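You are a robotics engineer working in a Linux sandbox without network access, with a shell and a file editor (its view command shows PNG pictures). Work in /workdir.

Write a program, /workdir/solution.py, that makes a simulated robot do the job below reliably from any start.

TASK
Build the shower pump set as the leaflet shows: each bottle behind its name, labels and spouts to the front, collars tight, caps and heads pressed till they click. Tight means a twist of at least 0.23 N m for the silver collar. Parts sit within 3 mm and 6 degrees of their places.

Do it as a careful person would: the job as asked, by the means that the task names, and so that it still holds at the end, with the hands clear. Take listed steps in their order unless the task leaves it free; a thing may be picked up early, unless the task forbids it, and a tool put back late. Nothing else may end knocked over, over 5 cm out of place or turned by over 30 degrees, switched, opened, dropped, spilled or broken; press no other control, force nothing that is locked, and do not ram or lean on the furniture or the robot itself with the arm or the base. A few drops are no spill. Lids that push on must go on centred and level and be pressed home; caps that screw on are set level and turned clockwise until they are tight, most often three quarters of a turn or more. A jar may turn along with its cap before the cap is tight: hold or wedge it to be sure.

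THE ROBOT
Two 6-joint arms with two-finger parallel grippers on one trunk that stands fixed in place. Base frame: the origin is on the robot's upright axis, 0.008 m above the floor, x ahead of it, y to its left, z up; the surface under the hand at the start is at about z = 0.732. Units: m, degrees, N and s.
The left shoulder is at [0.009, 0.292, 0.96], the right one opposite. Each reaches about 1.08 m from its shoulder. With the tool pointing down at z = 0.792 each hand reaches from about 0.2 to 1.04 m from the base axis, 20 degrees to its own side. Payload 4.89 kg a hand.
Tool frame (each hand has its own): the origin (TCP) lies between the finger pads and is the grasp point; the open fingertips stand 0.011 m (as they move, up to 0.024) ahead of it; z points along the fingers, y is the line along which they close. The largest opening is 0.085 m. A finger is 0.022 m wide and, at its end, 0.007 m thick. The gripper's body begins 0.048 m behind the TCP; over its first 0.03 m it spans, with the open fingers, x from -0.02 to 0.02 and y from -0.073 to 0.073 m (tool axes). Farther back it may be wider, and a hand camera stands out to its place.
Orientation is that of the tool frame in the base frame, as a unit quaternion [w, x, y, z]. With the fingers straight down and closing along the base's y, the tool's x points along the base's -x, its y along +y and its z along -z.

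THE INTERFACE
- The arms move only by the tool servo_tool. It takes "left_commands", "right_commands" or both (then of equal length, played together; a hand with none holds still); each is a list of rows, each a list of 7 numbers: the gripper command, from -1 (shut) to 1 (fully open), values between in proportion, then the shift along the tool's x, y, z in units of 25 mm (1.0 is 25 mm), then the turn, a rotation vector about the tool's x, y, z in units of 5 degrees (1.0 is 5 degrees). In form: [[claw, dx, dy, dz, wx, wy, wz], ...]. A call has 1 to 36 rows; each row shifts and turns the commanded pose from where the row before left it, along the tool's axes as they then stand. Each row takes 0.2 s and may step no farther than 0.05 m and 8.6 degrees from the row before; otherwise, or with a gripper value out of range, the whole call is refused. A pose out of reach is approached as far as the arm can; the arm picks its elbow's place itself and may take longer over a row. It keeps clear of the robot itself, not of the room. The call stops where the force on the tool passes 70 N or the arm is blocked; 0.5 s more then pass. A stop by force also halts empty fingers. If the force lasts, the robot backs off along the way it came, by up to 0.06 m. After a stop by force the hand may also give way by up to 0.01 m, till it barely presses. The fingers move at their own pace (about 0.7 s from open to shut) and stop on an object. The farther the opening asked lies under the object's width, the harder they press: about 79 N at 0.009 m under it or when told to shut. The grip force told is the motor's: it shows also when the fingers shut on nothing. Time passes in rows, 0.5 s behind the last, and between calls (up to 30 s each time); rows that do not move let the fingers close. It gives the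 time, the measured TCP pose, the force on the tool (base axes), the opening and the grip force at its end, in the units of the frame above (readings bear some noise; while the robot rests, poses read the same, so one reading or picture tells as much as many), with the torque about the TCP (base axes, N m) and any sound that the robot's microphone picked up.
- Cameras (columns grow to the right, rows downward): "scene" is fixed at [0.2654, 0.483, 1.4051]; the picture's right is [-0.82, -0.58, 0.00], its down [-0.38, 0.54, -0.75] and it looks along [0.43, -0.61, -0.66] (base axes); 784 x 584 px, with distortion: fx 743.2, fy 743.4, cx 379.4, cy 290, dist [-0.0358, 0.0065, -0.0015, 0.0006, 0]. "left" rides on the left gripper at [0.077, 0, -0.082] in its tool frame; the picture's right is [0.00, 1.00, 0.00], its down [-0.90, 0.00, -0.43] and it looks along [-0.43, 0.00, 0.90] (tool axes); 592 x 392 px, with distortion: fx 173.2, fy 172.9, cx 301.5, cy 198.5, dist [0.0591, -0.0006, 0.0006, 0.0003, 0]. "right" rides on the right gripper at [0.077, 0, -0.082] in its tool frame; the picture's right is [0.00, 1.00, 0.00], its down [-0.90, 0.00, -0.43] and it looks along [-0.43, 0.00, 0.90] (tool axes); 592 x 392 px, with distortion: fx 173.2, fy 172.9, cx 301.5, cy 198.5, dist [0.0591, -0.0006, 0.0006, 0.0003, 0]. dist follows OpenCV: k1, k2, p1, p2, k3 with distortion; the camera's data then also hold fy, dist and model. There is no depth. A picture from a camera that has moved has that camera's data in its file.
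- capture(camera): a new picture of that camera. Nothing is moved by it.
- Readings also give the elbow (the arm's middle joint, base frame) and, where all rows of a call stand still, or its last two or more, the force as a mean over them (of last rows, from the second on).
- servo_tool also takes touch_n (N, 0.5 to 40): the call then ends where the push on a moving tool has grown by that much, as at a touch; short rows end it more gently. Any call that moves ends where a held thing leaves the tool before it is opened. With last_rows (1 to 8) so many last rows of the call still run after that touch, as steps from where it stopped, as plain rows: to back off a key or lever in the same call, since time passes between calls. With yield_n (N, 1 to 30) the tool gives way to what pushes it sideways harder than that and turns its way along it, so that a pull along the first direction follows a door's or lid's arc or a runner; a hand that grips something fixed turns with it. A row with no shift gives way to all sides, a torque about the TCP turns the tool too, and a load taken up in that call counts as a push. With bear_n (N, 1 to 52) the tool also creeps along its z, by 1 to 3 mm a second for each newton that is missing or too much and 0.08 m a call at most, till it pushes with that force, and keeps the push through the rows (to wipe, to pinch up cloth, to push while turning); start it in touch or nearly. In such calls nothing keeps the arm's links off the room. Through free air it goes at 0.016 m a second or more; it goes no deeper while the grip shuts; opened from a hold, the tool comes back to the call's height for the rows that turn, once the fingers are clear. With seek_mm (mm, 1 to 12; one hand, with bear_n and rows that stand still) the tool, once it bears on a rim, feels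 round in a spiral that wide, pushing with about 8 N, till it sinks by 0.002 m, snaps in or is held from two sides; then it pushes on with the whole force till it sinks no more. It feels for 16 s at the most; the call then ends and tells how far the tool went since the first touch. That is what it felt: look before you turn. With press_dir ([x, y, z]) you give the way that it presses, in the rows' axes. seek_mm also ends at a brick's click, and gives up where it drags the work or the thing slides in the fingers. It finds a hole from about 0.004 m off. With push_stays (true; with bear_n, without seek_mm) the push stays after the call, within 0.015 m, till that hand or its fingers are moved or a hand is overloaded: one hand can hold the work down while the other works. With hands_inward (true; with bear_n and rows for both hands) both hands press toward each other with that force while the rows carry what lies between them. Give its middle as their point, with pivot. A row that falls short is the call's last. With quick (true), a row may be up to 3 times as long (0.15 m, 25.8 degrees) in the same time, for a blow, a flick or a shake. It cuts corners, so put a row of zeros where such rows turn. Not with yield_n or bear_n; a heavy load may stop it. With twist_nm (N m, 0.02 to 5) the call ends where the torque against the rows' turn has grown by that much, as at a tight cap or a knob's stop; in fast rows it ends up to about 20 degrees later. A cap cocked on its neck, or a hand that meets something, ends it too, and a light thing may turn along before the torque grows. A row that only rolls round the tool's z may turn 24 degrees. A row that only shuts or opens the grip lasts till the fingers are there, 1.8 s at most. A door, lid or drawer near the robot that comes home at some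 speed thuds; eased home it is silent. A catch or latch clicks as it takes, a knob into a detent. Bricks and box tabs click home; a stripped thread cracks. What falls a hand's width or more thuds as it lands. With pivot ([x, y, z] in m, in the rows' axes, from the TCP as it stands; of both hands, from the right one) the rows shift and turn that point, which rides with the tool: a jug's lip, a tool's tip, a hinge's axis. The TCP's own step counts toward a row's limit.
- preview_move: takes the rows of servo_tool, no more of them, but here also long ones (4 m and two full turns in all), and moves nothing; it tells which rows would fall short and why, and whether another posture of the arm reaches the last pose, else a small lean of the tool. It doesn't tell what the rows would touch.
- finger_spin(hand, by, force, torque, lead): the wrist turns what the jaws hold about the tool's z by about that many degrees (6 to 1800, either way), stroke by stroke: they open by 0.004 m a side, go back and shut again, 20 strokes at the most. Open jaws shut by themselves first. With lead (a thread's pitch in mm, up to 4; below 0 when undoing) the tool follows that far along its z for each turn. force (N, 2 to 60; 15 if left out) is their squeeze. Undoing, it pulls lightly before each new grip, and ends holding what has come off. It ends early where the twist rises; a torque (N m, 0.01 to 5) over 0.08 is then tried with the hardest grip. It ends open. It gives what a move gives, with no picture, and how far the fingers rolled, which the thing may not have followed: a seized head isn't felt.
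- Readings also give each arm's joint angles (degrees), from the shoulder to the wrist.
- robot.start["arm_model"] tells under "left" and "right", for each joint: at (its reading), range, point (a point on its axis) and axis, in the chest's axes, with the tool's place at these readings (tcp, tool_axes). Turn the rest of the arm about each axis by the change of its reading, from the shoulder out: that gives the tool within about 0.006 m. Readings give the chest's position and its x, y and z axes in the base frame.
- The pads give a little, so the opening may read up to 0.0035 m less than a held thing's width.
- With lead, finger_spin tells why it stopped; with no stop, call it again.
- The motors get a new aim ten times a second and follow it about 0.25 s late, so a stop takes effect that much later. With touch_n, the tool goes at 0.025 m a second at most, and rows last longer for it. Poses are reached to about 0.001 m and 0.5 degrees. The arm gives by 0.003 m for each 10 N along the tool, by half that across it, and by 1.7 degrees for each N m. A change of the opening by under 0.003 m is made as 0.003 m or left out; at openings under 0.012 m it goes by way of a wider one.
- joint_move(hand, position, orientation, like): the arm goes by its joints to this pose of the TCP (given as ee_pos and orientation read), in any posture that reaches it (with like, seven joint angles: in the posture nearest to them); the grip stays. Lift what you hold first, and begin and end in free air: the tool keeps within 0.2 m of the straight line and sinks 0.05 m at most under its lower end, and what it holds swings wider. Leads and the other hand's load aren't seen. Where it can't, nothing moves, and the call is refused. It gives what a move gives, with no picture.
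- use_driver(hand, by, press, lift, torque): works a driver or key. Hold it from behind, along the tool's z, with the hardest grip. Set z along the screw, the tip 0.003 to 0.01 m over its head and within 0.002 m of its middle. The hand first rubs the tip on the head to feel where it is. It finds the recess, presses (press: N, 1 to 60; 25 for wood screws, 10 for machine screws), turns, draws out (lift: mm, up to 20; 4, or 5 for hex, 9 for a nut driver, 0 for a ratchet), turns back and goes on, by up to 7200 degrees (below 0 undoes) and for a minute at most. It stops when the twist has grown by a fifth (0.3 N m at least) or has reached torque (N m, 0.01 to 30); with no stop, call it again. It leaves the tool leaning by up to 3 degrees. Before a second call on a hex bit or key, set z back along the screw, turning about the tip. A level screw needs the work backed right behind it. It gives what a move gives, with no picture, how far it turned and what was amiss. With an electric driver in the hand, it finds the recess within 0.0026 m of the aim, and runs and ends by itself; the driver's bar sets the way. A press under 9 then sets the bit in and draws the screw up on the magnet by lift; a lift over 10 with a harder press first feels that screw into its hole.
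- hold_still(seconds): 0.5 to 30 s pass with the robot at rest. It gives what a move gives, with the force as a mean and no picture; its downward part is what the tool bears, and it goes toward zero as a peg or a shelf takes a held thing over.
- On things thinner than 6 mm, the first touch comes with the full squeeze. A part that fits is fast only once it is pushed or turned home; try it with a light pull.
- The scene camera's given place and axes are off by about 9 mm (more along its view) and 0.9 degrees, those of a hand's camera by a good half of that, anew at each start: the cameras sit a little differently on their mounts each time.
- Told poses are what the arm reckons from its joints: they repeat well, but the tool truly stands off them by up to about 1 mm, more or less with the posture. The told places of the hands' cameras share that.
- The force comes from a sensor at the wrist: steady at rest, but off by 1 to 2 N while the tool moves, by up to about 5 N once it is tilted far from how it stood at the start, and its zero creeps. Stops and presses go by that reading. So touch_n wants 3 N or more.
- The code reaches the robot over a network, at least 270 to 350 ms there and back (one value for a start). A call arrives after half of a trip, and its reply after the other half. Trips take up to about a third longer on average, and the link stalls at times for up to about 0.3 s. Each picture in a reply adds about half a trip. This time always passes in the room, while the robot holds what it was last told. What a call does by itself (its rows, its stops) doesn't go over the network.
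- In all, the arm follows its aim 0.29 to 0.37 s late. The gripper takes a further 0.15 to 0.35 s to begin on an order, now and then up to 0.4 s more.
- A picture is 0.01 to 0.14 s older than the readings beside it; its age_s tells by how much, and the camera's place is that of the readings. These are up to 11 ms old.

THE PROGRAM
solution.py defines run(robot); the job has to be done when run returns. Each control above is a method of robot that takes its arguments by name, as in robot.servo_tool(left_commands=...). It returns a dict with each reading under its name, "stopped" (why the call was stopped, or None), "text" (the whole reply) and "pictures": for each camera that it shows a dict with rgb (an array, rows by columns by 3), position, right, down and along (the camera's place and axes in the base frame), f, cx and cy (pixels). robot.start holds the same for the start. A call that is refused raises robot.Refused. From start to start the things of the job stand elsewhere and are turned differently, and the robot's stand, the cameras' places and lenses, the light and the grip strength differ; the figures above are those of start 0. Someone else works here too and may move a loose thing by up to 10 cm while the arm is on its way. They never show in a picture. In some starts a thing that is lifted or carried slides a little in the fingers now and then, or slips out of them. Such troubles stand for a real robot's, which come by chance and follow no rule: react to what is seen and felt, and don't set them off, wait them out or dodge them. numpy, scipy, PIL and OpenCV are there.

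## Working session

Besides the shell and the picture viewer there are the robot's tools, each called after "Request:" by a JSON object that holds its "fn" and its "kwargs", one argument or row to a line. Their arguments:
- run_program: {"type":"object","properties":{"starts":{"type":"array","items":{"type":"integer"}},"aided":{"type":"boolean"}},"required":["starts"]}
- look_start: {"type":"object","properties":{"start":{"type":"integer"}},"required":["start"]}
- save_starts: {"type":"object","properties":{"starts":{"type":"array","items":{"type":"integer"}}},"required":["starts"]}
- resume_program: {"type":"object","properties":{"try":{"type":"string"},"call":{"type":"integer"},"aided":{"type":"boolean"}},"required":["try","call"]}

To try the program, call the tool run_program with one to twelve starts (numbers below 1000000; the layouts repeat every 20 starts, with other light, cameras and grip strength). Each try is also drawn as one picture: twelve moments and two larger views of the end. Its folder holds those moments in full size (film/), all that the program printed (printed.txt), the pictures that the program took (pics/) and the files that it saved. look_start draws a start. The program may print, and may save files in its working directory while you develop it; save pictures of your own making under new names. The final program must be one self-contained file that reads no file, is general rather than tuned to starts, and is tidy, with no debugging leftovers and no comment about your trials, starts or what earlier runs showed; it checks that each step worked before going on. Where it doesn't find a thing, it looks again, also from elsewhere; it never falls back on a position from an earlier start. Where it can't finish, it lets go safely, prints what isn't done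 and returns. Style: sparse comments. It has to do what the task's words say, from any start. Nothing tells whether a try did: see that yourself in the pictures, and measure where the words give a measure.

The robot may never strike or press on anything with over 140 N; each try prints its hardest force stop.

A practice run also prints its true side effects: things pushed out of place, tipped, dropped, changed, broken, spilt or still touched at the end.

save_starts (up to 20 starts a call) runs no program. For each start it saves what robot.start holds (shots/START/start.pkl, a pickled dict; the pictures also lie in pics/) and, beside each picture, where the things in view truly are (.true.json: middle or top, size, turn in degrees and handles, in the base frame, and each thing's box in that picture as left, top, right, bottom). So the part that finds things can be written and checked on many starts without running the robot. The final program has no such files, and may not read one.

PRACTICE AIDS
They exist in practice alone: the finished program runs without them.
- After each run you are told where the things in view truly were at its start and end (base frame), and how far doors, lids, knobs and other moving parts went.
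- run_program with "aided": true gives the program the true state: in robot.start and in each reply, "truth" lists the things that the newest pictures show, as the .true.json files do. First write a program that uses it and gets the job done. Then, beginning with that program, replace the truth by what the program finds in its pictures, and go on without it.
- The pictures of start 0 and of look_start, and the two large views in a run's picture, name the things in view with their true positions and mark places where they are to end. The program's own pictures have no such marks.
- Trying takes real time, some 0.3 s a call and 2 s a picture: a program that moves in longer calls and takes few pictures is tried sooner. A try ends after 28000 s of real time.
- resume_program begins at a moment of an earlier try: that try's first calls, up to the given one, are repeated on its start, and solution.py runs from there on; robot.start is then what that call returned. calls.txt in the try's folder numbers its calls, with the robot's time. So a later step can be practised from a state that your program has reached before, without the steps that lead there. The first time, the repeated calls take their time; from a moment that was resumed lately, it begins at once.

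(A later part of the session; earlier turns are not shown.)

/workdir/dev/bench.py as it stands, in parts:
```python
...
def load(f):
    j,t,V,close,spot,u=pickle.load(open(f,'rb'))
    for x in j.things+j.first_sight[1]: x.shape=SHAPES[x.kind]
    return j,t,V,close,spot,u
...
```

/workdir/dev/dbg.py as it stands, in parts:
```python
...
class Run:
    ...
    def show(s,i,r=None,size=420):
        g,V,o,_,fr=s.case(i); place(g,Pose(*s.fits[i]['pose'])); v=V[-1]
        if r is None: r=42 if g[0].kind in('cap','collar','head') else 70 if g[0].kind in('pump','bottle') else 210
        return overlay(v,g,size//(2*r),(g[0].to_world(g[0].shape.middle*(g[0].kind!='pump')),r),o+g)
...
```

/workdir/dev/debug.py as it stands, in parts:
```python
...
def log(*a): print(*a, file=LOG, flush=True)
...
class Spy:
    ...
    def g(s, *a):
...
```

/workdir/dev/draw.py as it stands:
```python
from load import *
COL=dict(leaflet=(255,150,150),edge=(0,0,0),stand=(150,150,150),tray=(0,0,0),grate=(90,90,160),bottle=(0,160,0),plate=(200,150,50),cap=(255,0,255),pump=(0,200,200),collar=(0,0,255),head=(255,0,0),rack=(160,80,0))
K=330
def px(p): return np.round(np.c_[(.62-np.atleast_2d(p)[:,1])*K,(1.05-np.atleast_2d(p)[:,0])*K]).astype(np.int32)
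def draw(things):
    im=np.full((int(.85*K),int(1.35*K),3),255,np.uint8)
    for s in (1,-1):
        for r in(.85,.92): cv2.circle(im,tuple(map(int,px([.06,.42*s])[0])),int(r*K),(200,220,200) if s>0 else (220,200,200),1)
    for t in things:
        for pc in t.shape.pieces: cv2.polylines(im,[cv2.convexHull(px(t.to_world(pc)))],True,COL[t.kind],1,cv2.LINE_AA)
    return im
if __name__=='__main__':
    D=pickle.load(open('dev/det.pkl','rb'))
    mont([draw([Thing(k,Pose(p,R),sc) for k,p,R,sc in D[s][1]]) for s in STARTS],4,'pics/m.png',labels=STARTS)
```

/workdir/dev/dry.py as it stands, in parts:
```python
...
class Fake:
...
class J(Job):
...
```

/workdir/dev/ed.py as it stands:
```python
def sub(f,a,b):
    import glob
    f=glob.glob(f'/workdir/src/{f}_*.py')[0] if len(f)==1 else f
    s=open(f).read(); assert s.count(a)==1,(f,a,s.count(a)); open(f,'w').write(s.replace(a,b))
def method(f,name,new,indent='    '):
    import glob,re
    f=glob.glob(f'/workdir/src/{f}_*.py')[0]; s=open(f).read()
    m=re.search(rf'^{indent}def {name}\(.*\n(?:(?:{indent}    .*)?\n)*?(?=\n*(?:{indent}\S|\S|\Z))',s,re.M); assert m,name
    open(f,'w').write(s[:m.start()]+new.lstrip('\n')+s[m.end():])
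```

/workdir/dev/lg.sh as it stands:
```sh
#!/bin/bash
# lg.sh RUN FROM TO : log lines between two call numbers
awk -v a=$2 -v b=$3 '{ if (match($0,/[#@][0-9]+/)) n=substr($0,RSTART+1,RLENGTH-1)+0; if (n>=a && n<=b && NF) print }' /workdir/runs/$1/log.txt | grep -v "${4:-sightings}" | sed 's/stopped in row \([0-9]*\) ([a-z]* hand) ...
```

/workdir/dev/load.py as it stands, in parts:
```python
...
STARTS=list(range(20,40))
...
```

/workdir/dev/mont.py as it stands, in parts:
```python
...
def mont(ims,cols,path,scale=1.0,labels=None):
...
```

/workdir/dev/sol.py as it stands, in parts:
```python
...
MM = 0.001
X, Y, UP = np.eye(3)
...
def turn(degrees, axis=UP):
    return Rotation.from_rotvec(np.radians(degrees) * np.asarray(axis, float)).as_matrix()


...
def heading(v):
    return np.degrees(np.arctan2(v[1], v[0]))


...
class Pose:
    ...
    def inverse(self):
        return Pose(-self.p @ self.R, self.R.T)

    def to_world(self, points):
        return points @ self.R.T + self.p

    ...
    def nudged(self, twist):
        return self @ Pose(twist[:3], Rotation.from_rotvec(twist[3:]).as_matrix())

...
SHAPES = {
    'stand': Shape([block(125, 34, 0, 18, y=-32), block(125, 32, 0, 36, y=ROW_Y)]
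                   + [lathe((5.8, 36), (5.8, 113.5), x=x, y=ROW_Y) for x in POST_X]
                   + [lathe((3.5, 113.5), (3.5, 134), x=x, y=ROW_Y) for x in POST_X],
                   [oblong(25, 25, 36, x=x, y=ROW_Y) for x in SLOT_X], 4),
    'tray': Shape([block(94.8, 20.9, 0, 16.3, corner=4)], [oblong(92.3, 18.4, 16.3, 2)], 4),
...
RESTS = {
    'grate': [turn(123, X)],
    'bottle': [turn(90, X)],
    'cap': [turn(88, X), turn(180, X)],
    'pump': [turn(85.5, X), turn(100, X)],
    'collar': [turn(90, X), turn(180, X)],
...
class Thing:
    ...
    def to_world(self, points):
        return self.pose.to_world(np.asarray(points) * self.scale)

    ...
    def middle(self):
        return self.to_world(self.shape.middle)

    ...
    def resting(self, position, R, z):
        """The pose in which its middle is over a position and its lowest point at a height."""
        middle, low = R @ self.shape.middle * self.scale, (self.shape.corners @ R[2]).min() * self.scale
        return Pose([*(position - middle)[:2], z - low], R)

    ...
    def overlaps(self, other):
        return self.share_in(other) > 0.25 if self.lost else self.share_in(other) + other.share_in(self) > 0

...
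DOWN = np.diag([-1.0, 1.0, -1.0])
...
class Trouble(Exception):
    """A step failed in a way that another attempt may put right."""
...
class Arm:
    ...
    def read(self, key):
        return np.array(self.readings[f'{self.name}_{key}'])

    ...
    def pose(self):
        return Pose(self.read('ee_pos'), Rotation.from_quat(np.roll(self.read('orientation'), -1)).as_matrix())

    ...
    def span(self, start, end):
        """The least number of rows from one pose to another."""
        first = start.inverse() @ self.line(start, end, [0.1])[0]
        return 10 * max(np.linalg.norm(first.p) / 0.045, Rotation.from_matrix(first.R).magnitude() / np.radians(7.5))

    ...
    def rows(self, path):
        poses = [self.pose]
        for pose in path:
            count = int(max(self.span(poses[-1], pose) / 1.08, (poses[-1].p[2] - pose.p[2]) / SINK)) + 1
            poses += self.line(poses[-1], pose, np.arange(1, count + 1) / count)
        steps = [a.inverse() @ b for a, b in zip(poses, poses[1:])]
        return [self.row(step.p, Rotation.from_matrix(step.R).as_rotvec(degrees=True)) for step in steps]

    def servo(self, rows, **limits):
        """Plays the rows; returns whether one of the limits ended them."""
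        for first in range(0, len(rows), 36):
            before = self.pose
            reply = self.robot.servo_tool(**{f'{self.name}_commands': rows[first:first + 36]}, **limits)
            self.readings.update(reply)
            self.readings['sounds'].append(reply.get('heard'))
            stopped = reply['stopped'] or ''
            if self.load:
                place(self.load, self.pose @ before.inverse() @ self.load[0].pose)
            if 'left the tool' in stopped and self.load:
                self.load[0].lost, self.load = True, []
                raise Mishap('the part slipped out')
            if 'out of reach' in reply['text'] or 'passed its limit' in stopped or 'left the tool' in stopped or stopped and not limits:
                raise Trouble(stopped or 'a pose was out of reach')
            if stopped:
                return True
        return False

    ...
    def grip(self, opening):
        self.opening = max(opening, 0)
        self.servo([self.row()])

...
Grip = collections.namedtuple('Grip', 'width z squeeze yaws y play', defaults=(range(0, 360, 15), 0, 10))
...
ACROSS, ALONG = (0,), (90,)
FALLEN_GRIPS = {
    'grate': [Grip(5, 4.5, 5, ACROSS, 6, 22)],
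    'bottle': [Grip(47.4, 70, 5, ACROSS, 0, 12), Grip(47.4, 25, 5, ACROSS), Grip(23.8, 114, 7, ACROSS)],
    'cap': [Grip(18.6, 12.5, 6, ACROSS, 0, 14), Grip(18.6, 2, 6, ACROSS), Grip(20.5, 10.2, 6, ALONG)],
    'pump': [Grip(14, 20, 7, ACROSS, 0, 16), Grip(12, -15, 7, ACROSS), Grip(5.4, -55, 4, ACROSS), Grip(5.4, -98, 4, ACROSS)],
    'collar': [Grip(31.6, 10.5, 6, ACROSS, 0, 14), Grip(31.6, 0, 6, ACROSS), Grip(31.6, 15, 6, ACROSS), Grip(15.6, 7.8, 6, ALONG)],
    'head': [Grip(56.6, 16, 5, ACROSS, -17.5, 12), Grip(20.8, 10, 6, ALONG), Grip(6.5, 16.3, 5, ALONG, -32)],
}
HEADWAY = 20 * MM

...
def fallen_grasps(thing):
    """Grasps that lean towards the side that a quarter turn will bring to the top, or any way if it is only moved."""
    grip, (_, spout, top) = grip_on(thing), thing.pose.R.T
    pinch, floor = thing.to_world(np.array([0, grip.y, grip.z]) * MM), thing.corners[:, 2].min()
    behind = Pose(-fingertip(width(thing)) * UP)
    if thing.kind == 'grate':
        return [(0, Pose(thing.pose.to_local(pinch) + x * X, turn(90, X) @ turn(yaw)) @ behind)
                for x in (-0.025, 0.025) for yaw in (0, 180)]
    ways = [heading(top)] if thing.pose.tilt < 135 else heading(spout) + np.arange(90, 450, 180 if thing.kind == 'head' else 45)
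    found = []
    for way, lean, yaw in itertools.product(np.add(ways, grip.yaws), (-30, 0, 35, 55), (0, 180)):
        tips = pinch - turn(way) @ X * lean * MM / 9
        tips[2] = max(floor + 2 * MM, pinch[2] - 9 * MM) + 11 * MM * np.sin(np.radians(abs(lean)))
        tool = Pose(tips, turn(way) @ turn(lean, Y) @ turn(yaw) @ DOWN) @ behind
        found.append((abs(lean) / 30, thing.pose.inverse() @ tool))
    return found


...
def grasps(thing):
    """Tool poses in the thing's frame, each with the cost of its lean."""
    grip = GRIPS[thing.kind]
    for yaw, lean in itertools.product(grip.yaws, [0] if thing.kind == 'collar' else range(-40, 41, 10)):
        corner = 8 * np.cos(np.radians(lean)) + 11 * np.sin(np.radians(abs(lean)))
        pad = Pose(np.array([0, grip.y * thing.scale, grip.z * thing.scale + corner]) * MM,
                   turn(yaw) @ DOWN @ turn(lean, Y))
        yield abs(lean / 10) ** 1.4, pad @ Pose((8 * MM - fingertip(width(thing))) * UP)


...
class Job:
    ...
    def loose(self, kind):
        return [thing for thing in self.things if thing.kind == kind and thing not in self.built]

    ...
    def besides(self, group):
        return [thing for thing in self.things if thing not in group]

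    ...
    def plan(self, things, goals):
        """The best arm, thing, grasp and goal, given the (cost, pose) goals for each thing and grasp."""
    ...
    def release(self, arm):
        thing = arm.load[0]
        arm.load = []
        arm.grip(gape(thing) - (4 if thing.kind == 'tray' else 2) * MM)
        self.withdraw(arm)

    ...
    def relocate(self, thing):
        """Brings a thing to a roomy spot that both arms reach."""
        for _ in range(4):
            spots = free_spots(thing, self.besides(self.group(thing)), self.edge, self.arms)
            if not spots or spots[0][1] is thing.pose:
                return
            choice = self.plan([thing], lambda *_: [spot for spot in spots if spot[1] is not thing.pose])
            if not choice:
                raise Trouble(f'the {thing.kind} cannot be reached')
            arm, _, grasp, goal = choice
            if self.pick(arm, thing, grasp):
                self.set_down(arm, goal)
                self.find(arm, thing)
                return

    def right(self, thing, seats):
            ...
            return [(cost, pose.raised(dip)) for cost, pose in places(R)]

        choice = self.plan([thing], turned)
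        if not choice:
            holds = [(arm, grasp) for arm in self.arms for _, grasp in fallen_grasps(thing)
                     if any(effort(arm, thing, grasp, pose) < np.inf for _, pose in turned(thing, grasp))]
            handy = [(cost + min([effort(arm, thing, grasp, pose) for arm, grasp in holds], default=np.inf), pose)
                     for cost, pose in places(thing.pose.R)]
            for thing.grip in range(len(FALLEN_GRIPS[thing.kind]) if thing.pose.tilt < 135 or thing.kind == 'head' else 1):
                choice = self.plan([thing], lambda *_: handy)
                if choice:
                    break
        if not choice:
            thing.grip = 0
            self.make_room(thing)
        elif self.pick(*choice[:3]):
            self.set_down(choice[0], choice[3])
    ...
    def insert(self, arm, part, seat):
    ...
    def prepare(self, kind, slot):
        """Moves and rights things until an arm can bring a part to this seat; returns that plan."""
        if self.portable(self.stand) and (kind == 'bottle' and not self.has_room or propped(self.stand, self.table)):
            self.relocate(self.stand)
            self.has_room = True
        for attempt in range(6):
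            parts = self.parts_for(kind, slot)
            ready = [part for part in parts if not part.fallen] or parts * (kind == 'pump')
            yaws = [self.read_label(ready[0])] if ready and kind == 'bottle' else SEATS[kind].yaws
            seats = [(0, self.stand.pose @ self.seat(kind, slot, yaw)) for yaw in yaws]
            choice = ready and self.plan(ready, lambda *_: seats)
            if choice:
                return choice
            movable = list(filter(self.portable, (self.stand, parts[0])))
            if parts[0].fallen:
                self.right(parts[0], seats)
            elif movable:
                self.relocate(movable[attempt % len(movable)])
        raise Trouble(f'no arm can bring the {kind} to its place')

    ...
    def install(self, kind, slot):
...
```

```bash
cd /workdir && cat dev/dry_right.py; sed -n 1,60p dev/dry.py; python - <<'E'
import sys; sys.path.insert(0,'/workdir/dev')
E
```

```text
import dry; from dry import *
def work(s):
    rng=np.random.default_rng(int(s.table*1e6))
    for k in ('grate','bottle','cap','pump','collar','head'):
        while s.steps[0][0]!=k: s.install(*s.steps[0]); s.steps.pop(0)
        t=s.parts_for(k,0)[0]; R=RESTS[k][rng.integers(len(RESTS[k]))]; p=t.pose.p.copy(); p=(p+s.stand.pose.p)/2 if k=='pump' else p
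        while True:
            t.pose=t.resting(p+rng.normal(size=3)*.07,turn(rng.uniform(0,360))@R,s.table)
            if not any(t.overlaps(o) for o in s.besides([t])): break
        t.fallen=True; s.robot.notes.append(f'<{k}{t.pose.tilt:.0f}>')
        try:
            while s.steps and s.steps[0][0]==k: s.install(*s.steps[0]); s.steps.pop(0)
        except Trouble as e:
            s.robot.notes.append(f'!!{e} {t.middle[:2].round(2)}'); cv2.imwrite(f'/tmp/fail_{k}_{int(s.table*1e6)}.png',draw(s.things+[Thing('edge',s.edge,3)])); pickle.dump((s.things,s.built,s.steps,s.table,s.edge,t),open(f'/tmp/fail_{k}_{int(s.table*1e6)}.pkl','wb')); s.things.remove(t); s.steps=[x for x in s.steps if x[0]!=k]
            for a in s.arms: a.load=[]
    s.robot.notes[:]=[n for n in s.robot.notes if n[0] in '<!' or '*' in n]
def locate(s,t):
    if t.pose.tilt<70: t.pose=t.resting(t.middle,turn(t.pose.yaw),s.table); t.fallen=False
def mr(s,t): s.robot.notes.append('<room>'); Job.make_room(s,t)
J.make_room=mr; J.work=work; J.locate=locate
if __name__=='__main__':
    import multiprocessing as mp; cv2.setNumThreads(1); mp.Pool(2).map(one,[int(a) for a in sys.argv[1:]] or STARTS,1)
from load import *
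from draw import draw
import traceback
D=pickle.load(open('dev/det.pkl','rb'))
START=pickle.load(open('shots/0/start.pkl','rb')); START.pop('pictures')
try: EDGES=pickle.load(open('dev/edges.pkl','rb'))
except Exception:
    EDGES={}
    for s in STARTS:
        V,M=views(pics(s)[:12],D[s][0]); z=D[s][2]
        a=straight_edge(V,(0.78,1.12,-0.65,0.55),z,np.arange(1,1.21,.05)); b=straight_edge(V,(0.2,0.55,-0.55,0.55),z,[1.6])
        EDGES[s]=[(c[0].p,c[0].R,c[1]) for c in(a,b)]
    pickle.dump(EDGES,open('dev/edges.pkl','wb'))
class Fake:
    class Refused(Exception): pass
    def __init__(s): s.start=dict(START); s.r=dict(START); s.t=0; s.calls=0; s.turned=0; s.roll={}; s.notes=[]
    def servo_tool(s,left_commands=None,right_commands=None,**kw):
        s.calls+=1; s.r.update(stopped=None,text='',heard='snap' if kw.get('bear_n',0)>30 else None)
        for arm,rows in zip(s.job.arms,(left_commands,right_commands)):
            if not rows: continue
            assert len(rows)<=36; P=arm.pose; h=arm.name
            for r in rows:
                r=np.array(r); a=np.linalg.norm(r[4:])*5
                assert np.linalg.norm(r[1:4])<=2 and (a<=8.6 or a<=24 and not r[1:6].any()),r
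                P=P.nudged(np.r_[r[1:4]*.025,np.radians(r[4:]*5)]); hr,_,roll=arm.posture(P)
                assert P.p[2]>s.job.table+.005,'below the table'
                if hr<-.035 or abs(roll)>173: s.notes.append(f'!{h} hr {hr:.3f} roll {roll:.0f}')
                if 'twist_nm' in kw:
                    s.turned+=a; P=P.raised(-a/360*.003)
                    if s.turned>1175: s.r['stopped']='torque'; s.turned=0; break
            if 'bear_n' in kw and 'twist_nm' in kw: P=P.raised(-.003)
            s.r[h+'_ft_torque']=[0,0,.4*(kw.get('bear_n')==10 and 'twist_nm' not in kw)]
            s.r[h+'_ee_pos']=P.p; s.r[h+'_orientation']=np.roll(Rotation.from_matrix(P.R).as_quat(),1)
            g=(r[0]+1)/2*.085; w=s.width; s.r[h+'_finger_gap']=max(g,w) if w else g; s.r[h+'_finger_force']=20*(g<w)
        s.t+=len(rows or left_commands)*.2+.9; return dict(s.r)
class J(Job):
    def look(s,arm): return None
    def push(s,*a): s.readings['sounds'].append('snap'); return True
    def read_label(s,b): return 0
    def track(s,*a): return True
    def inspect(s,arm,part,seat): part.pose=s.stand.pose@seat
    def pick(s,arm,thing,grasp):
        s.robot.width=width(thing); tool=thing.pose@grasp; f,b=hand_points(gape(thing))
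        c=Clutter(s.things,s.table).crowding(tool.to_world(b)-.002*UP)+Clutter(s.besides(s.group(thing)),s.table).crowding(tool.to_world(f))
        s.robot.notes.append(f'{thing.kind[:3]}{arm.name[0].upper()}{"*"*thing.fallen}{round(180-tool.tilt) or ""}'+(f'({c:.0f})' if c>3 else '')); return super().pick(arm,thing,grasp)
sol.fit=lambda g,*a:(1,g[0].pose); sol.Arm.look=lambda s:None
def one(s):
    t0=time.time(); R=Fake(); R.width=0; j=R.job=J(R); j.table=D[s][2]; (lp,lR,ls),(ep,eR,_)=EDGES[s]
    j.things=[Thing('leaflet',Pose(lp,lR),ls)]+[Thing(k,Pose(p,Q),c) for k,p,Q,c in D[s][1]]; j.edge=Pose(ep,eR)
    if s==28: j.things[-1].pose.p[:2]=.67,.33
    j.stand=j.things[1]; j.built=[j.stand]; j.scale=j.stand.scale; rack,=j.loose('rack')
    j.things+=[Thing('pump',Pose(rack.to_world(np.array([x,0,RACK_TOP])*MM),rack.pose.R),j.scale) for x in RACK_X]
    for k,b in enumerate(j.loose('bottle')): b.colour=np.array([k,0,0])
    a=draw(j.things)
    try: j.work()
    except Exception: traceback.print_exc()
    print(s,' '.join(R.notes),f'| sim {R.t:.0f}s calls {R.calls} cpu {time.time()-t0:.0f}',flush=True)
    return np.minimum(a//4+191,draw(j.things+[Thing('edge',j.edge,3)]))
if __name__=='__main__':
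    import multiprocessing as mp; cv2.setNumThreads(1); S=[int(a) for a in sys.argv[1:]] or STARTS
```

```bash
cd /workdir && python - <<'E'
import sys; sys.path.insert(0,'dev')
from ed import *
sub('c','''            before = self.pose
            reply =''','''            before = aim = self.pose
            for row in np.array(rows[first:first + 36]):
                aim = aim.nudged(np.r_[0.025 * row[1:4], np.radians(5 * row[4:])])
            reply =''')
sub('c','''            if 'out of reach' in reply['text'] or 'passed''','''            short = 'out of reach' in reply['text'] and self.span(self.pose, aim) > 0.15
            if short or 'passed''')
E
cat > dev/dry_ledge.py <<'E'
import dry,os; from dry import *
class Got(Exception): pass
def work(s):
    for k in ('cap','collar','head'):
        while s.steps[0]!=(k,1): s.install(*s.steps[0]); s.steps.pop(0)
        pickle.dump((s.things,s.built,s.steps,s.table,s.edge),open(f'/tmp/stage_{k}_{int(s.table*1e6)}.pkl','wb'))
    s.robot.notes.clear()
def trial(f):
    R=Fake(); R.width=0; s=R.job=J(R); s.things,s.built,s.steps,s.table,s.edge=pickle.load(open(f,'rb')); s.stand=s.built[0]; s.scale=s.stand.scale; s.has_room=True
    for t in s.things: t.shape=SHAPES[t.kind]
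    def pick(arm,t,g): raise Got(t.grip if t.kind==k else 9)
    s.pick=pick; k=s.steps[0][0]; t=s.loose(k)[0]; s.things=[x for x in s.things if x is t or x not in s.loose(k)]; rng=np.random.default_rng(int(s.table*1e6)); out=[]
    for where in ('grate','plate','near'):
      for i,Q in enumerate([turn(0)]+RESTS[k][-2:]):
        for _ in range(500):
            p=dict(grate=[rng.uniform(-80,80),rng.uniform(-50,-22),26+4*(k=='head')],plate=[rng.uniform(-100,100),rng.uniform(20,48),124.5],near=[rng.uniform(-160,160),rng.uniform(-100,100),0])[where]
            t.pose=t.resting(s.stand.to_world(np.array(p)*MM),turn(rng.uniform(0,360))@Q,s.table+p[2]*MM*s.scale)
            if not any(t.overlaps(o) for o in s.besides([t]) if o.kind!='tray'): break
        else: continue
        t.fallen=i>0; t.grip=0
        try: s.install(*s.steps[0])
        except Got as g: out.append((k,where,i,g.args[0]))
        except Trouble: out.append((k,where,i,-1))
    return out
if __name__=='__main__':
    import multiprocessing as mp; cv2.setNumThreads(1)
    if not glob.glob('/tmp/stage_*'): J.work=work; mp.Pool(2).map(one,STARTS[::2],1)
    A=sum(mp.Pool(2).map(trial,sorted(glob.glob('/tmp/stage_*')),1),[]); G=collections.defaultdict(list)
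    for *key,r in A: G[tuple(key)].append(r)
    for key,r in G.items(): print(*key,''.join('X' if x<0 else str(x) for x in r))
E
sleep 500; cat /tmp/bench1.txt
```

```text
(no output)
```

```bash
cd /workdir && while pgrep -f dev/bench.py >/dev/null && [ ! -s /tmp/bench1.txt ]; do sleep 5; done; grep -v "\-7[34]" /tmp/bench1.txt; OMP_NUM_THREADS=1 python dev/dry_ledge.py > /tmp/ledge0.txt 2>&1; tail -28 /tmp/ledge0.txt
```

```text
025_103_380_collar [0.   0.39] 90 -2 0.26 7
025_103_545_head [0.   0.25] 180 -1 0.29 26
025_106_631_collar [0.   0.58] 0 133 0.25 6
025_106_652_collar [0.   0.44] 0 133 0.28 5
025_106_679_collar [0.   0.26] 0 133 0.24 9
025_108_293_cap [0.   0.48] 87 -4 0.16 6
025_110_217_pump [0.   0.31] 54 74 0.03 8
025_110_262_pump [0.09 0.38] 54 73 0.07 8
027_124_582_head [0.37 0.56 0.52 0.47] 180 0 0.06 38
027_126_535_head [0.76 0.19 0.46 0.5 ] 48 146 0.08 64
027_126_587_head [0.78 0.28 0.   0.36] 48 146 0.11 65
027_132_1038_head [0.29 0.23 0.35 0.26] 90 22 0.05 61
027_132_1075_head [0.23 0.25] 90 22 0.01 25
027_132_311_collar [0.57 0.64 0.64 0.52] 180 0 0.04 21
027_132_404_collar [0.38 0.27 0.35 0.29] 90 -6 0.01 11
027_132_577_collar [0.   0.27 0.36 0.26] 90 -5 0.24 11
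027_132_727_collar [0.3  0.34 0.6  0.26] 180 0 0.04 8
027_135_59_grate [0.52 0.27 0.48 0.49] 0 1 0.02 16
027_135_749_collar [0.36 0.52 0.37 0.32] 90 16 0.01 21
027_135_77_grate [0.51 0.12 0.47 0.5 ] 0 1 0.01 16
027_135_807_collar [0.39 0.45 0.35 0.28] 90 -3 0.01 11
027_135_98_grate [0.49 0.23 0.46 0.49] 0 1 0.02 16
123 first found 104 top 99 | close 72 top 67 mean [0.58 0.29 0.59 0.39] time 19.585365853658537
Still running in the background as job /tmp/bash_jobs.1000/5574e02cbc7b (pid 10081).
```

```bash
tail -27 /tmp/ledge0.txt | paste - - -
```

```text
cap grate 0 0000000000	cap grate 1 XXX9X99XX9	cap grate 2 XXX9X99XX9
cap plate 0 0000000000	cap plate 1 110X02X0X1	cap plate 2 0000000000
cap near 0 X000000000	cap near 1 2000211020	cap near 2 00X0000000
collar grate 0 0X0X0XXX0X	collar grate 1 X000109233	collar grate 2 XXXXXXXXX9
collar plate 0 0000000000	collar plate 1 10000XX000	collar plate 2 0000000000
collar near 0 X0X0X00XXX	collar near 1 0X00300210	collar near 2 0000000000
head grate 0 X000000000	head grate 1 1221001000	head grate 2 1210201110
head plate 0 0000000000	head plate 1 00X0000000	head plate 2 0000X000X0
head near 0 0X00X00X00	head near 1 X101000010	head near 2 X011201X00
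```

```bash
cd /workdir && python - <<'E'
import sys; sys.path.insert(0,'dev')
from ed import *
sub('d','''    ways = [heading(top)] if thing.pose.tilt < 135 else heading(spout) + np.arange(90, 450, 180 if thing.kind == 'head' else 45)
    found = []
    for way, lean, yaw in itertools.product(np.add(ways, grip.yaws), (-30, 0, 35, 55), (0, 180)):
        tips = pinch - turn(way) @ X * lean * MM / 9
        tips[2] = max(floor + 2 * MM, pinch[2] - 9 * MM) + 11 * MM * np.sin(np.radians(abs(lean)))
        tool = Pose(tips, turn(way) @ turn(lean, Y) @ turn(yaw) @ DOWN) @ behind
        found.append((abs(lean) / 30, thing.pose.inverse() @ tool))
    return found
''','''    if abs(top[2]) < 0.7:
        ways = [heading(top)]
    elif thing.kind == 'head':
        ways = [heading(spout) - 90, heading(spout) + 90]
    else:
        ways = range(0, 360, 45) if grip.yaws == ACROSS else ()
    found, depths = [], {min(depth * MM, pinch[2] - floor - 2 * MM) for depth in ((9, 2.5) if thing.grip else (9,))}
    for way, side, lean, yaw, depth in itertools.product(ways, grip.yaws, (-30, 0, 35, 55), (0, 180), depths):
        tips = pinch - turn(way + side) @ X * lean * MM / 9 + (11 * MM * np.sin(np.radians(abs(lean))) - depth) * UP
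        tool = Pose(tips, turn(way + side) @ turn(lean, Y) @ turn(yaw) @ DOWN) @ behind
        found.append((abs(lean) / 30 + 8 * (depth < max(depths)), thing.pose.inverse() @ tool))
    return found
''')
sub('d',"Grip(18.6, 2, 6, ACROSS), Grip(20.5","Grip(18.6, 2, 6, ACROSS), Grip(18.6, 15, 6, ACROSS), Grip(20.5")
sub('d',"[0] if thing.kind == 'collar' else range(-40, 41, 10)","range(-40, 41, 10)")
sub('e',"range(len(FALLEN_GRIPS[thing.kind]) if thing.pose.tilt < 135 or thing.kind == 'head' else 1)","range(len(FALLEN_GRIPS[thing.kind]))")
sub('e',"self.plan(ready, lambda *_: seats)","self.plan(ready, lambda _, grasp: seats if kind != 'collar' or grasp.tilt > 179 else ())")
sub('e','''            if not choice:
                raise Trouble(f'the {thing.kind} cannot be reached')
            arm, _, grasp, goal = choice
''','''            if not choice and thing.kind in ('cap', 'collar', 'head'):
                thing.fallen = True
                return
            if not choice:
                raise Trouble(f'the {thing.kind} cannot be reached')
            arm, _, grasp, goal = choice
''')
E
OMP_NUM_THREADS=1 timeout 575 python dev/dry_ledge.py > /tmp/ledge1.txt 2>&1; tail -27 /tmp/ledge1.txt | paste - - -
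```

```text
cap grate 0 0000000000	cap grate 1 X111111333	cap grate 2 1111111111
cap plate 0 0000000000	cap plate 1 110X021021	cap plate 2 0000000000
cap near 0 9000000000	cap near 1 3000311030	cap near 2 0000000000
collar grate 0 0000000000	collar grate 1 X000101233	collar grate 2 1111111111
collar plate 0 0000000000	collar plate 1 10000XX000	collar plate 2 0000000000
collar near 0 0000000000	collar near 1 0300100210	collar near 2 0000001000
head grate 0 0000000000	head grate 1 1221001000	head grate 2 1210101110
head plate 0 0000000000	head plate 1 00X0000000	head plate 2 0000X000X0
head near 0 0X00200X00	head near 1 X101000010	head near 2 X011201X00
```

```bash
cd /workdir && python - <<'E'
import sys; sys.path.insert(0,'dev')
from ed import *
sub('dev/dry_ledge.py',"except Trouble: out.append((k,where,i,-1))","except Trouble: out.append((k,where,i,-1)); pickle.dump((s.things,s.built,s.steps,s.table,s.edge,t),open(f'/tmp/X_{k}_{where}{i}_{int(s.table*1e6)}.pkl','wb'))")
sub('dev/dry_ledge.py',"trial,sorted(glob.glob('/tmp/stage_*'))","trial,sorted(glob.glob('/tmp/stage_'+''.join(sys.argv[1:])+'*'))")
E
OMP_NUM_THREADS=1 timeout 575 python dev/dry_ledge.py head >/dev/null; cat dev/draw.py; python - <<'E'
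import sys; sys.path.insert(0,'dev')
from dry import *
ims=[];lab=[]
for f in sorted(glob.glob('/tmp/X_head*')):
    T,B,_,z,e,t=pickle.load(open(f,'rb')); im=np.full((300,300,3),255,np.uint8)
    for o in sorted(T,key=lambda o:o is t):
        for p in o.shape.pieces:
            q=(t.middle-o.to_world(p))[:,1::-1]*1e3+150; cv2.polylines(im,[cv2.convexHull(q.astype(np.int32))],True,(255,0,0) if o is t else (0,0,0))
    ims.append(im); lab.append(f[7:18]+str(t.middle[:2].round(2)))
mont(ims,5,'pics/m.png',labels=lab)
E
```

```text
from load import *
COL=dict(leaflet=(255,150,150),edge=(0,0,0),stand=(150,150,150),tray=(0,0,0),grate=(90,90,160),bottle=(0,160,0),plate=(200,150,50),cap=(255,0,255),pump=(0,200,200),collar=(0,0,255),head=(255,0,0),rack=(160,80,0))
K=330
def px(p): return np.round(np.c_[(.62-np.atleast_2d(p)[:,1])*K,(1.05-np.atleast_2d(p)[:,0])*K]).astype(np.int32)
def draw(things):
    im=np.full((int(.85*K),int(1.35*K),3),255,np.uint8)
    for s in (1,-1):
        for r in(.85,.92): cv2.circle(im,tuple(map(int,px([.06,.42*s])[0])),int(r*K),(200,220,200) if s>0 else (220,200,200),1)
    for t in things:
        for pc in t.shape.pieces: cv2.polylines(im,[cv2.convexHull(px(t.to_world(pc)))],True,COL[t.kind],1,cv2.LINE_AA)
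    return im
if __name__=='__main__':
    D=pickle.load(open('dev/det.pkl','rb'))
    mont([draw([Thing(k,Pose(p,R),sc) for k,p,R,sc in D[s][1]]) for s in STARTS],4,'pics/m.png',labels=STARTS)
```

View /workdir/pics/m.png

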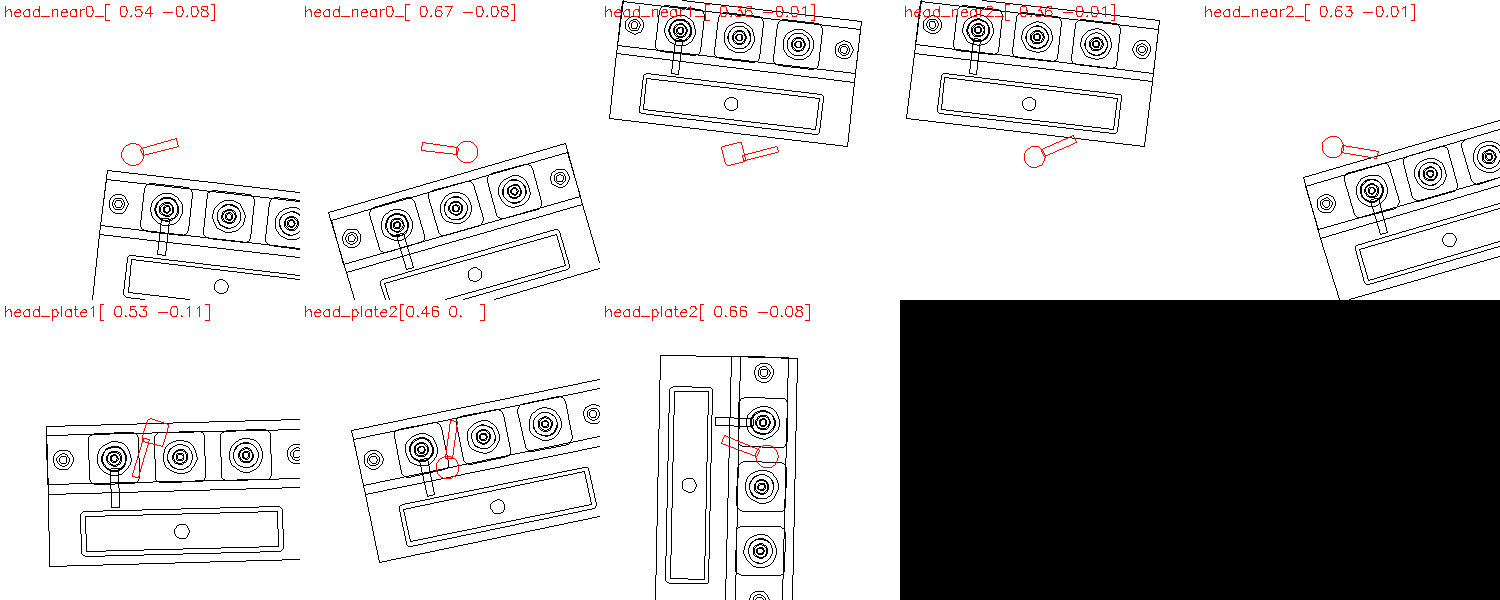

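```bash
cd /workdir && python - <<'E'
import sys; sys.path.insert(0,'dev')
from ed import *
sub('d','''    found, depths = [], {min(depth * MM, pinch[2] - floor - 2 * MM) for depth in ((9, 2.5) if thing.grip else (9,))}
    for way, side, lean, yaw, depth in itertools.product(ways, grip.yaws, (-30, 0, 35, 55), (0, 180), depths):
        tips = pinch - turn(way + side) @ X * lean * MM / 9 + (11 * MM * np.sin(np.radians(abs(lean))) - depth) * UP
        tool = Pose(tips, turn(way + side) @ turn(lean, Y) @ turn(yaw) @ DOWN) @ behind
        found.append((abs(lean) / 30 + 8 * (depth < max(depths)), thing.pose.inverse() @ tool))
    return found
''','''    found, pinches = [], PINCHES if thing.grip else PINCHES[:1]
    for way, lean, yaw, (cost, skew, shift, depth) in itertools.product(np.add(ways, grip.yaws), (-30, 0, 35, 55), (0, 180), pinches):
        tips = pinch + turn(way + skew) @ X * (shift - lean / 9) * MM
        tips[2] = max(floor + 2 * MM, pinch[2] - depth * MM) + 11 * MM * np.sin(np.radians(abs(lean)))
        tool = Pose(tips, turn(way + skew) @ turn(lean, Y) @ turn(yaw) @ DOWN) @ behind
        if abs(shift - lean / 9) < 7:
            found.append((cost + abs(lean) / 30, thing.pose.inverse() @ tool))
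    return found
''')
sub('d','''Grip(6.5, 16.3, 5, ALONG, -32)],
}
''','''Grip(6.5, 16.3, 5, ALONG, -32),
             Grip(56.6, 16, 6, ACROSS, -17.5), Grip(6.5, 16.3, 7, ALONG, -44)],
}
# Cost, skew, shift and depth: the first is the proper one, the others are for want of room.
PINCHES = ((0, 0, 0, 9), (8, 0, 0, 2.5), (8, 0, 6, 9), (8, 0, -6, 9), (10, 18, 0, 9), (10, -18, 0, 9))
''')
E
rm /tmp/X_*; time OMP_NUM_THREADS=1 timeout 575 python dev/dry_ledge.py head | paste - - -
```

```text
head grate 0 0000000000	head grate 1 1111001000	head grate 2 1110101110
head plate 0 0000000000	head plate 1 0030000000	head plate 2 0000300030
head near 0 0200200200	head near 1 3101000010	head near 2 1011101X00
real	0m55.078s
user	1m42.623s
sys	0m0.974s
```

```bash
cd /workdir && dev/lg.sh 027_start134 548 584 "genexpr\|sightings\|held_at\|sight " | cut -c1-135; grep -n "DROP\|relocate\|set_down" runs/025_start103/log.txt | tail -5 | cut -c1-120; grep "DROP\|TROUBLE" runs/027_start130/log.txt | cut -c1-120;  grep -m3 "relocate\|set_down\|DROP" runs/027_start134/log.txt | cut -c1-120
```

```text
#548 t1376 r grip n1 g11 -> 698.2 -236.6 774.4 y21.6 F 0.1 0.6 0.0 T 0.02 gap 20.5/31  
insert @548 right head 698.2 -236.6 747.2 y-69 t0 [-57.9 31.8 161.6 y-0 t0]
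#549 t1384 r travel n34 g11 -> 475.8 -270.7 958.9 y153.3 F 0.6 0.6 -0.2 T 0.01 gap 20.5/30  
fit325 @550 track stand 0.70 d 0.3 0.1 -0.0 r -0.0 0.0 -0.1
#551 t1386 r go n4 g11 -> 474.7 -270.4 950.4 y162.8 F 0.9 0.9 0.1 T 0.01 gap 20.5/30  
#553 t1388 r go n2 g11 -> 475.6 -270.5 948.6 y162.9 F 0.2 0.9 0.1 T 0.01 gap 20.5/30  
#554 t1390 r align n1 g11 -> 476.8 -269.6 947.6 y163.3 F 0.0 0.7 -0.4 T 0.01 gap 20.5/31  
#555 t1391 r align n1 g11 -> 476.5 -270.4 946.5 y163.3 F 0.3 1.1 -0.2 T 0.0 gap 20.5/30  
#556 t1393 r feel n7 g11 -> 476.6 -270.5 939.2 y163.3 F 0.2 0.8 0.4 T 0.01 gap 20.5/30 STOP6 touch
#557 t1394 r push n3 g11 -> 477.0 -270.4 939.2 y163.3 F -1.1 0.7 9.9 T 0.01 gap 20.5/30  
#558 t1396 r push n3 g11 -> 477.5 -270.8 937.5 y163.3 F 0.6 -0.9 16.7 T 0.02 gap 20.0/30  
#559 t1398 r push n3 g11 -> 477.2 -270.1 933.1 y163.3 F -1.9 -0.2 16.9 T 0.0 gap 20.0/29  
#560 t1399 r push n3 g11 -> 477.1 -270.2 932.8 y163.3 F -3.5 -0.4 26.0 T 0.0 gap 20.0/29  
#561 t1401 r push n3 g11 -> 477.4 -270.4 930.2 y163.3 F -3.3 -1.0 28.5 T 0.02 gap 20.0/29  
#562 t1402 r push n3 g11 -> 477.4 -270.5 925.6 y163.3 F -1.0 -0.7 29.1 T 0.04 gap 20.0/28  
#563 t1404 r push n2 g11 -> 477.4 -270.5 925.7 y163.3 F 0.9 0.7 6.9 T 0.0 gap 20.0/29  
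PUSH head 29 False
release @563 right
#564 t1406 r grip n1 g28 -> 477.4 -270.6 925.7 y163.3 F 0.2 0.8 0.2 T 0.0 gap 28.8/0  
#565 t1407 r go n3 g28 -> 475.9 -270.7 959.0 y163.3 F 0.2 1.1 -0.1 T 0.0 gap 28.8/0  
inspect @565 right head 478.7 -270.4 899.1 y63 t0 [-57.9 31.8 161.6 y-0 t0]
TROUBLE ('head', 0) the head does not sit right
== install @566 head 0
pick @566 left head 480.2 -271.5 909.3 y59 t0 [0.0 0.0 27.6 y-80 t180]
#567 t1416 r park n31 g28 -> 379.3 -618.9 1080.9 y-0.3 F 0.9 0.9 -0.4 T 0.0 gap 28.8/0  
#568 t1424 l travel n36 g26 -> 452.0 -26.9 971.6 y-145.6 F 0.4 1.4 0.2 T 0.0 gap 26.0/0  
#569 t1428 l travel n11 g26 -> 479.7 -271.3 971.5 y159.4 F 0.3 1.1 0.1 T 0.0 gap 26.0/0  
fit360 @570 track head 0.56 d -0.3 0.3 0.0 r 0.0 0.0 -0.7
fit361 @570 track head 0.56 d -0.3 0.3 0.0 r -0.0 0.0 -0.8
#571 t1430 l go n2 g26 -> 480.7 -272.2 971.4 y158.9 F 0.0 1.1 -0.1 T 0.01 gap 26.0/0  
#572 t1432 l feel n7 g26 -> 480.8 -271.4 937.6 y158.4 F 0.4 1.0 0.0 T 0.01 gap 26.0/0  
fit366 @573 track head 0.59 d -0.7 0.2 0.0 r -0.0 0.0 0.9
fit367 @573 track head 0.59 d -0.7 0.2 0.0 r -0.0 0.0 0.9
#574 t1434 l grip n1 g11 -> 480.8 -271.4 937.7 y158.4 F 0.4 1.0 0.0 T 0.01 gap 20.0/30  
insert @574 left head 481.3 -271.6 909.3 y60 t0 [-57.9 31.8 161.6 y-0 t0]
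#575 t1437 l travel n9 g11 -> 474.3 -269.9 960.5 y161.6 F 0.0 1.2 -0.4 T 0.0 gap 20.0/30  
fit372 @576 track stand 0.67 d 0.7 -0.2 0.0 r -0.0 0.0 -0.0
#577 t1439 l go n2 g11 -> 476.3 -268.8 952.5 y162.1 F 0.3 1.1 0.3 T 0.01 gap 20.0/30  
#579 t1441 l go n2 g11 -> 475.2 -269.7 951.4 y162.6 F 0.2 1.3 -0.3 T 0.0 gap 20.0/31  
#580 t1442 l align n1 g11 -> 473.9 -268.7 950.0 y162.1 F 0.0 1.2 -0.4 T -0.01 gap 20.0/30  
#581 t1444 l align n1 g11 -> 474.2 -269.7 949.0 y162.1 F 0.1 1.0 0.1 T -0.01 gap 20.0/30  
#582 t1445 l align n1 g11 -> 475.4 -268.9 948.0 y162.6 F 0.1 0.9 0.0 T -0.01 gap 20.0/30  
#583 t1447 l feel n6 g25 -> 475.3 -268.9 943.3 y162.6 F 0.5 1.5 0.0 T -0.01 gap 25.3/0 STOP5 touch
DROP head 476.1 -269.4 914.9 rel -61.3 32.8 179.2
TROUBLE ('head', 0) the part slipped out
locate @583 head 476.1 -269.4 914.9 y63 t1
#584 t1455 l park n36 g25 -> 382.0 620.3 1078.6 y-0.3 F 0.8 1.0 -0.5 T 0.0 gap 25.3/0  thud, thud, thud
883:DROP head 547.9 111.3 950.2 rel 61.7 35.5 193.9
913: set_down @585 left [557.2 -230.9 762.0 y40 t90]
944: set_down @614 left [563.9 -227.9 746.7 y-168 t0]
946:DROP head 564.2 -227.5 824.3 rel -262.2 50.8 73.4
970: set_down @637 left [487.9 -192.9 758.1 y-25 t90]
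DROP bottle 790.5 115.5 883.8 rel -146.7 273.6 137.5
TROUBLE ('bottle', 0) the part slipped out
DROP bottle 579.2 302.4 806.8 rel -390.1 124.1 59.3
TROUBLE ('bottle', 0) the part slipped out
DROP bottle 479.5 -32.8 802.4 rel -93.9 -72.5 54.7
TROUBLE ('bottle', 0) the part slipped out
DROP bottle 480.1 -33.0 796.2 rel -93.5 -72.0 48.5
TROUBLE ('bottle', 0) the part slipped out
 relocate @88 stand 871.2 -97.4 747.7 y63 t0
 set_down @95 right [530.0 -250.0 747.2 y63 t0]
 relocate @159 stand 872.9 -97.1 748.1 y63 t0
```

```bash
cd /workdir && python - <<'E'
import glob,re
for d in sorted(glob.glob('runs/02[2567]_*')):
    L=open(d+'/log.txt').read(); out=[]; tf=set()
    for b in L.split('== install')[1:]:
        k=b.split()[1]
        if k=='collar' and 'tighten @' in b: tf.add(re.findall(r'tighten n.*gap (\S+)',b)[0])
        if k=='head' and 'PUSH' in b:
            g=re.findall(r'push n3 g(\d+).*gap (\S+)',b)
            out.append((g[0][1].split('/')[1] if g else '')+':'+','.join(f+('' if c=='True' else '!') for f,c in re.findall(r'PUSH head (\S+) (\w+)',b)[:4])+('P' if ' press @' in b else '')+('T' if 'TROUBLE' in b else ''))
    if out: print(d[-3:],sorted(tf)[:1],re.findall(r'push n3 g0.*gap (\S+)',L)[:1],*out)
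E
```

```text
t44 ['33.5/38'] ['0.0/29'] 34:5 38:5 32:7
t45 ['30.0/88'] [] 88:12 89:16 90:10
t46 ['32.6/39'] [] 34:14 33:12 33:22
t51 ['31.3/82'] ['0.0/75'] 66:2 69:22!,8P 65:7
t52 ['29.7/48'] [] 46:19 43:26 43:26
t54 ['29.2/91'] [] 94:6 77:7 75:4
t55 ['32.8/57'] [] 49:9 49:20 58:10
t56 ['32.0/70'] [] 71:21 58:25 58:20
103 ['32.5/53'] [] 47:6 42:4
105 ['30.0/39'] [] 31:31 39:36
107 ['30.8/79'] [] 81:32 67:26 66:46
112 ['29.6/79'] [] 66:6 80:7 65:7
113 ['29.2/89'] [] 82:7 74:7 72:13
114 ['29.3/70'] [] 61:39 57:41 58:31
115 ['32.9/31'] [] 26:4 27:8 27:9
116 ['32.0/89'] [] 73:14 73:7 75:7
117 ['29.9/76'] [] 77:12 77:11 76:20
119 ['28.8/64'] [] 55:22 65:18 51:32
120 ['31.6/94'] [] 92:13 95:23 95:23
121 ['30.8/65'] [] 53:21 53:17 66:7
122 ['32.4/29'] ['0.0/23'] 27:20 27:17 28:17!,38P
123 ['32.4/60'] ['0.0/59'] 58:30 68:24 59:34!PT 60:56!,57!,58!,25!T
124 ['33.1/71'] [] 71:-0 71:6
125 ['30.1/93'] [] 76:17 76:18 94:25
126 ['32.3/32'] ['0.0/28'] 37:24 33:32!,40P 31:46!T 38:41!,35P
127 ['29.6/44'] [] 38:1 40:1 38:7
128 ['30.4/36'] ['0.0/27'] 30:7 30:11 31:6
129 ['28.8/79'] [] 64:37 65:31 64:34
131 ['31.2/55'] ['0.0/49'] 58:12
132 ['29.6/72'] [] 61:16
133 ['29.0/49'] ['0.0/41'] 43:26!,27P 40:23!,26P 42:26!,36P
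134 ['28.8/31'] ['0.0/26'] 30:29!T 31:9 29:18
135 ['33.1/83'] [] 93:-1 80:8 91:5
```

```bash
cd /workdir && grep -n -B12 -A6 "PUSH head 46" runs/027_start126/log.txt | grep -v "fit[0-9]" | cut -c1-140; grep -A32 "PUSH head 46" runs/027_start126/log.txt | grep TROUBLE; cat > /tmp/a.py <<'E'
import sys; sys.path.insert(0,'/workdir/dev')
from dbg import *
import re
ims=[];lab=[]
for d in sorted(glob.glob('runs/02[2567]_*')):
    L=open(d+'/log.txt').read(); ns=re.findall(r'PUSH head \S+ False\n release(?:.*\n){2,4} inspect @(\d+)',L)
    if not ns: continue
    R=Run(d[5:])
    for n in ns:
        n=int(n)+1; I=[i for i,f in enumerate(R.fits) if f['n']==[n] and f['group'][0][0]=='head']; i=max(I,key=lambda i:R.fits[i]['shown']); f=R.fits[i]
        k=[f for f in R.fits if f['n']==[n] and f['group'][0][0]=='pump'][0]
        off=(Pose(*f['pose']).p-Pose(*k['pose']).to_world(35.5*MM*UP*k['group'][0][3]))@Pose(*f['pose']).R*1e3
        tr=[(t['tilt']) for t in (R.d['truth'].get(n) or []) if 'head' in t['name'] and np.linalg.norm(t['centre']-f['pose'][0])<.035]
        ims.append(R.show(i,45,270)); lab.append(f'{d[-3:]} {f["shown"]:.2f} {off.round(1)} {tr}')
mont(ims,5,'pics/m.png',labels=lab); print(lab)
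E
python /tmp/a.py
```

```text
1163-   #825 t2803 r align n1 g13 -> 553.7 -79.7 979.1 y-88.9 F 0.3 2.1 -0.2 T -0.02 gap 22.8/31  
1164-   #826 t2804 r align n1 g13 -> 554.0 -79.7 977.9 y-88.9 F 0.9 2.0 -0.1 T -0.06 gap 22.8/32  
1165-   #827 t2807 r feel n7 g13 touch_n=5 -> 554.1 -80.6 962.3 y-88.9 F -0.3 2.1 -0.1 T 0.04 gap 22.8/31  
1166-   #828 t2808 r push n3 g13 -> 554.3 -80.6 958.1 y-88.9 F 0.0 2.0 0.0 T 0.0 gap 22.8/31  
1167-   #829 t2810 r push n3 g13 -> 554.0 -80.6 955.8 y-88.9 F 0.2 1.6 3.7 T -0.03 gap 22.8/31  
1168-   #830 t2812 r push n3 g13 -> 554.3 -80.1 955.7 y-88.7 F -1.1 0.4 14.5 T -0.03 gap 22.8/32  
1169-   #831 t2813 r push n3 g13 -> 554.6 -79.8 955.4 y-88.7 F -2.8 -0.4 24.4 T -0.06 gap 22.8/31  
1170-   #832 t2815 r push n3 g13 -> 554.4 -79.7 955.3 y-88.7 F -2.2 -1.5 34.2 T -0.05 gap 22.8/31  
1171-   #833 t2816 r push n3 g13 -> 554.7 -79.5 955.2 y-88.6 F -3.3 -2.6 43.8 T -0.05 gap 22.8/31  
1172-   #834 t2818 r push n3 g13 -> 555.0 -79.3 952.4 y-88.7 F -3.4 -3.0 46.5 T -0.04 gap 22.8/32  
1173-   #835 t2820 r push n3 g13 -> 555.0 -78.8 948.5 y-88.5 F -3.0 -2.4 45.7 T -0.03 gap 22.4/31  
1174-   #836 t2821 r push n2 g13 -> 554.8 -79.3 948.0 y-88.6 F 1.1 2.3 13.0 T -0.03 gap 22.4/30  
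1175:  PUSH head 46 False
1176- release @836 right
1177-   #837 t2823 r grip n1 g30 -> 554.7 -79.3 948.0 y-88.6 F 0.3 1.7 0.0 T -0.01 gap 30.3/0  thud
1178-   #838 t2825 r go n3 g30 -> 554.5 -80.1 972.9 y-88.7 F 0.2 2.7 -1.0 T -0.03 gap 30.3/0  
1179- inspect @838 right head 555.3 -88.0 910.9 y179 t1 [64.2 35.2 179.2 y-0 t0]
TROUBLE ('head', 2) the head does not sit right
['t51 0.44 [ 1.1 -1.7 -1. ] []', '122 0.75 [-0.  -0.8 -0.4] []', '123 0.69 [-0.6 -1.5 -1.1] []', '126 0.77 [ 1.  -1.  -1.2] [7]', '126 0.21 [-3.   0.5  0.2] []', '126 0.85 [-0.8 -0.3 -0.7] [4]', '133 0.71 [-0.6  0.3 -1.2] [2]', '133 0.75 [-0.4  0.2 -0.6] [6]', '133 0.75 [-0.8  0.7 -0.5] [4]', '134 0.67 [-0.5 -3.2 -0.4] [13]']
```

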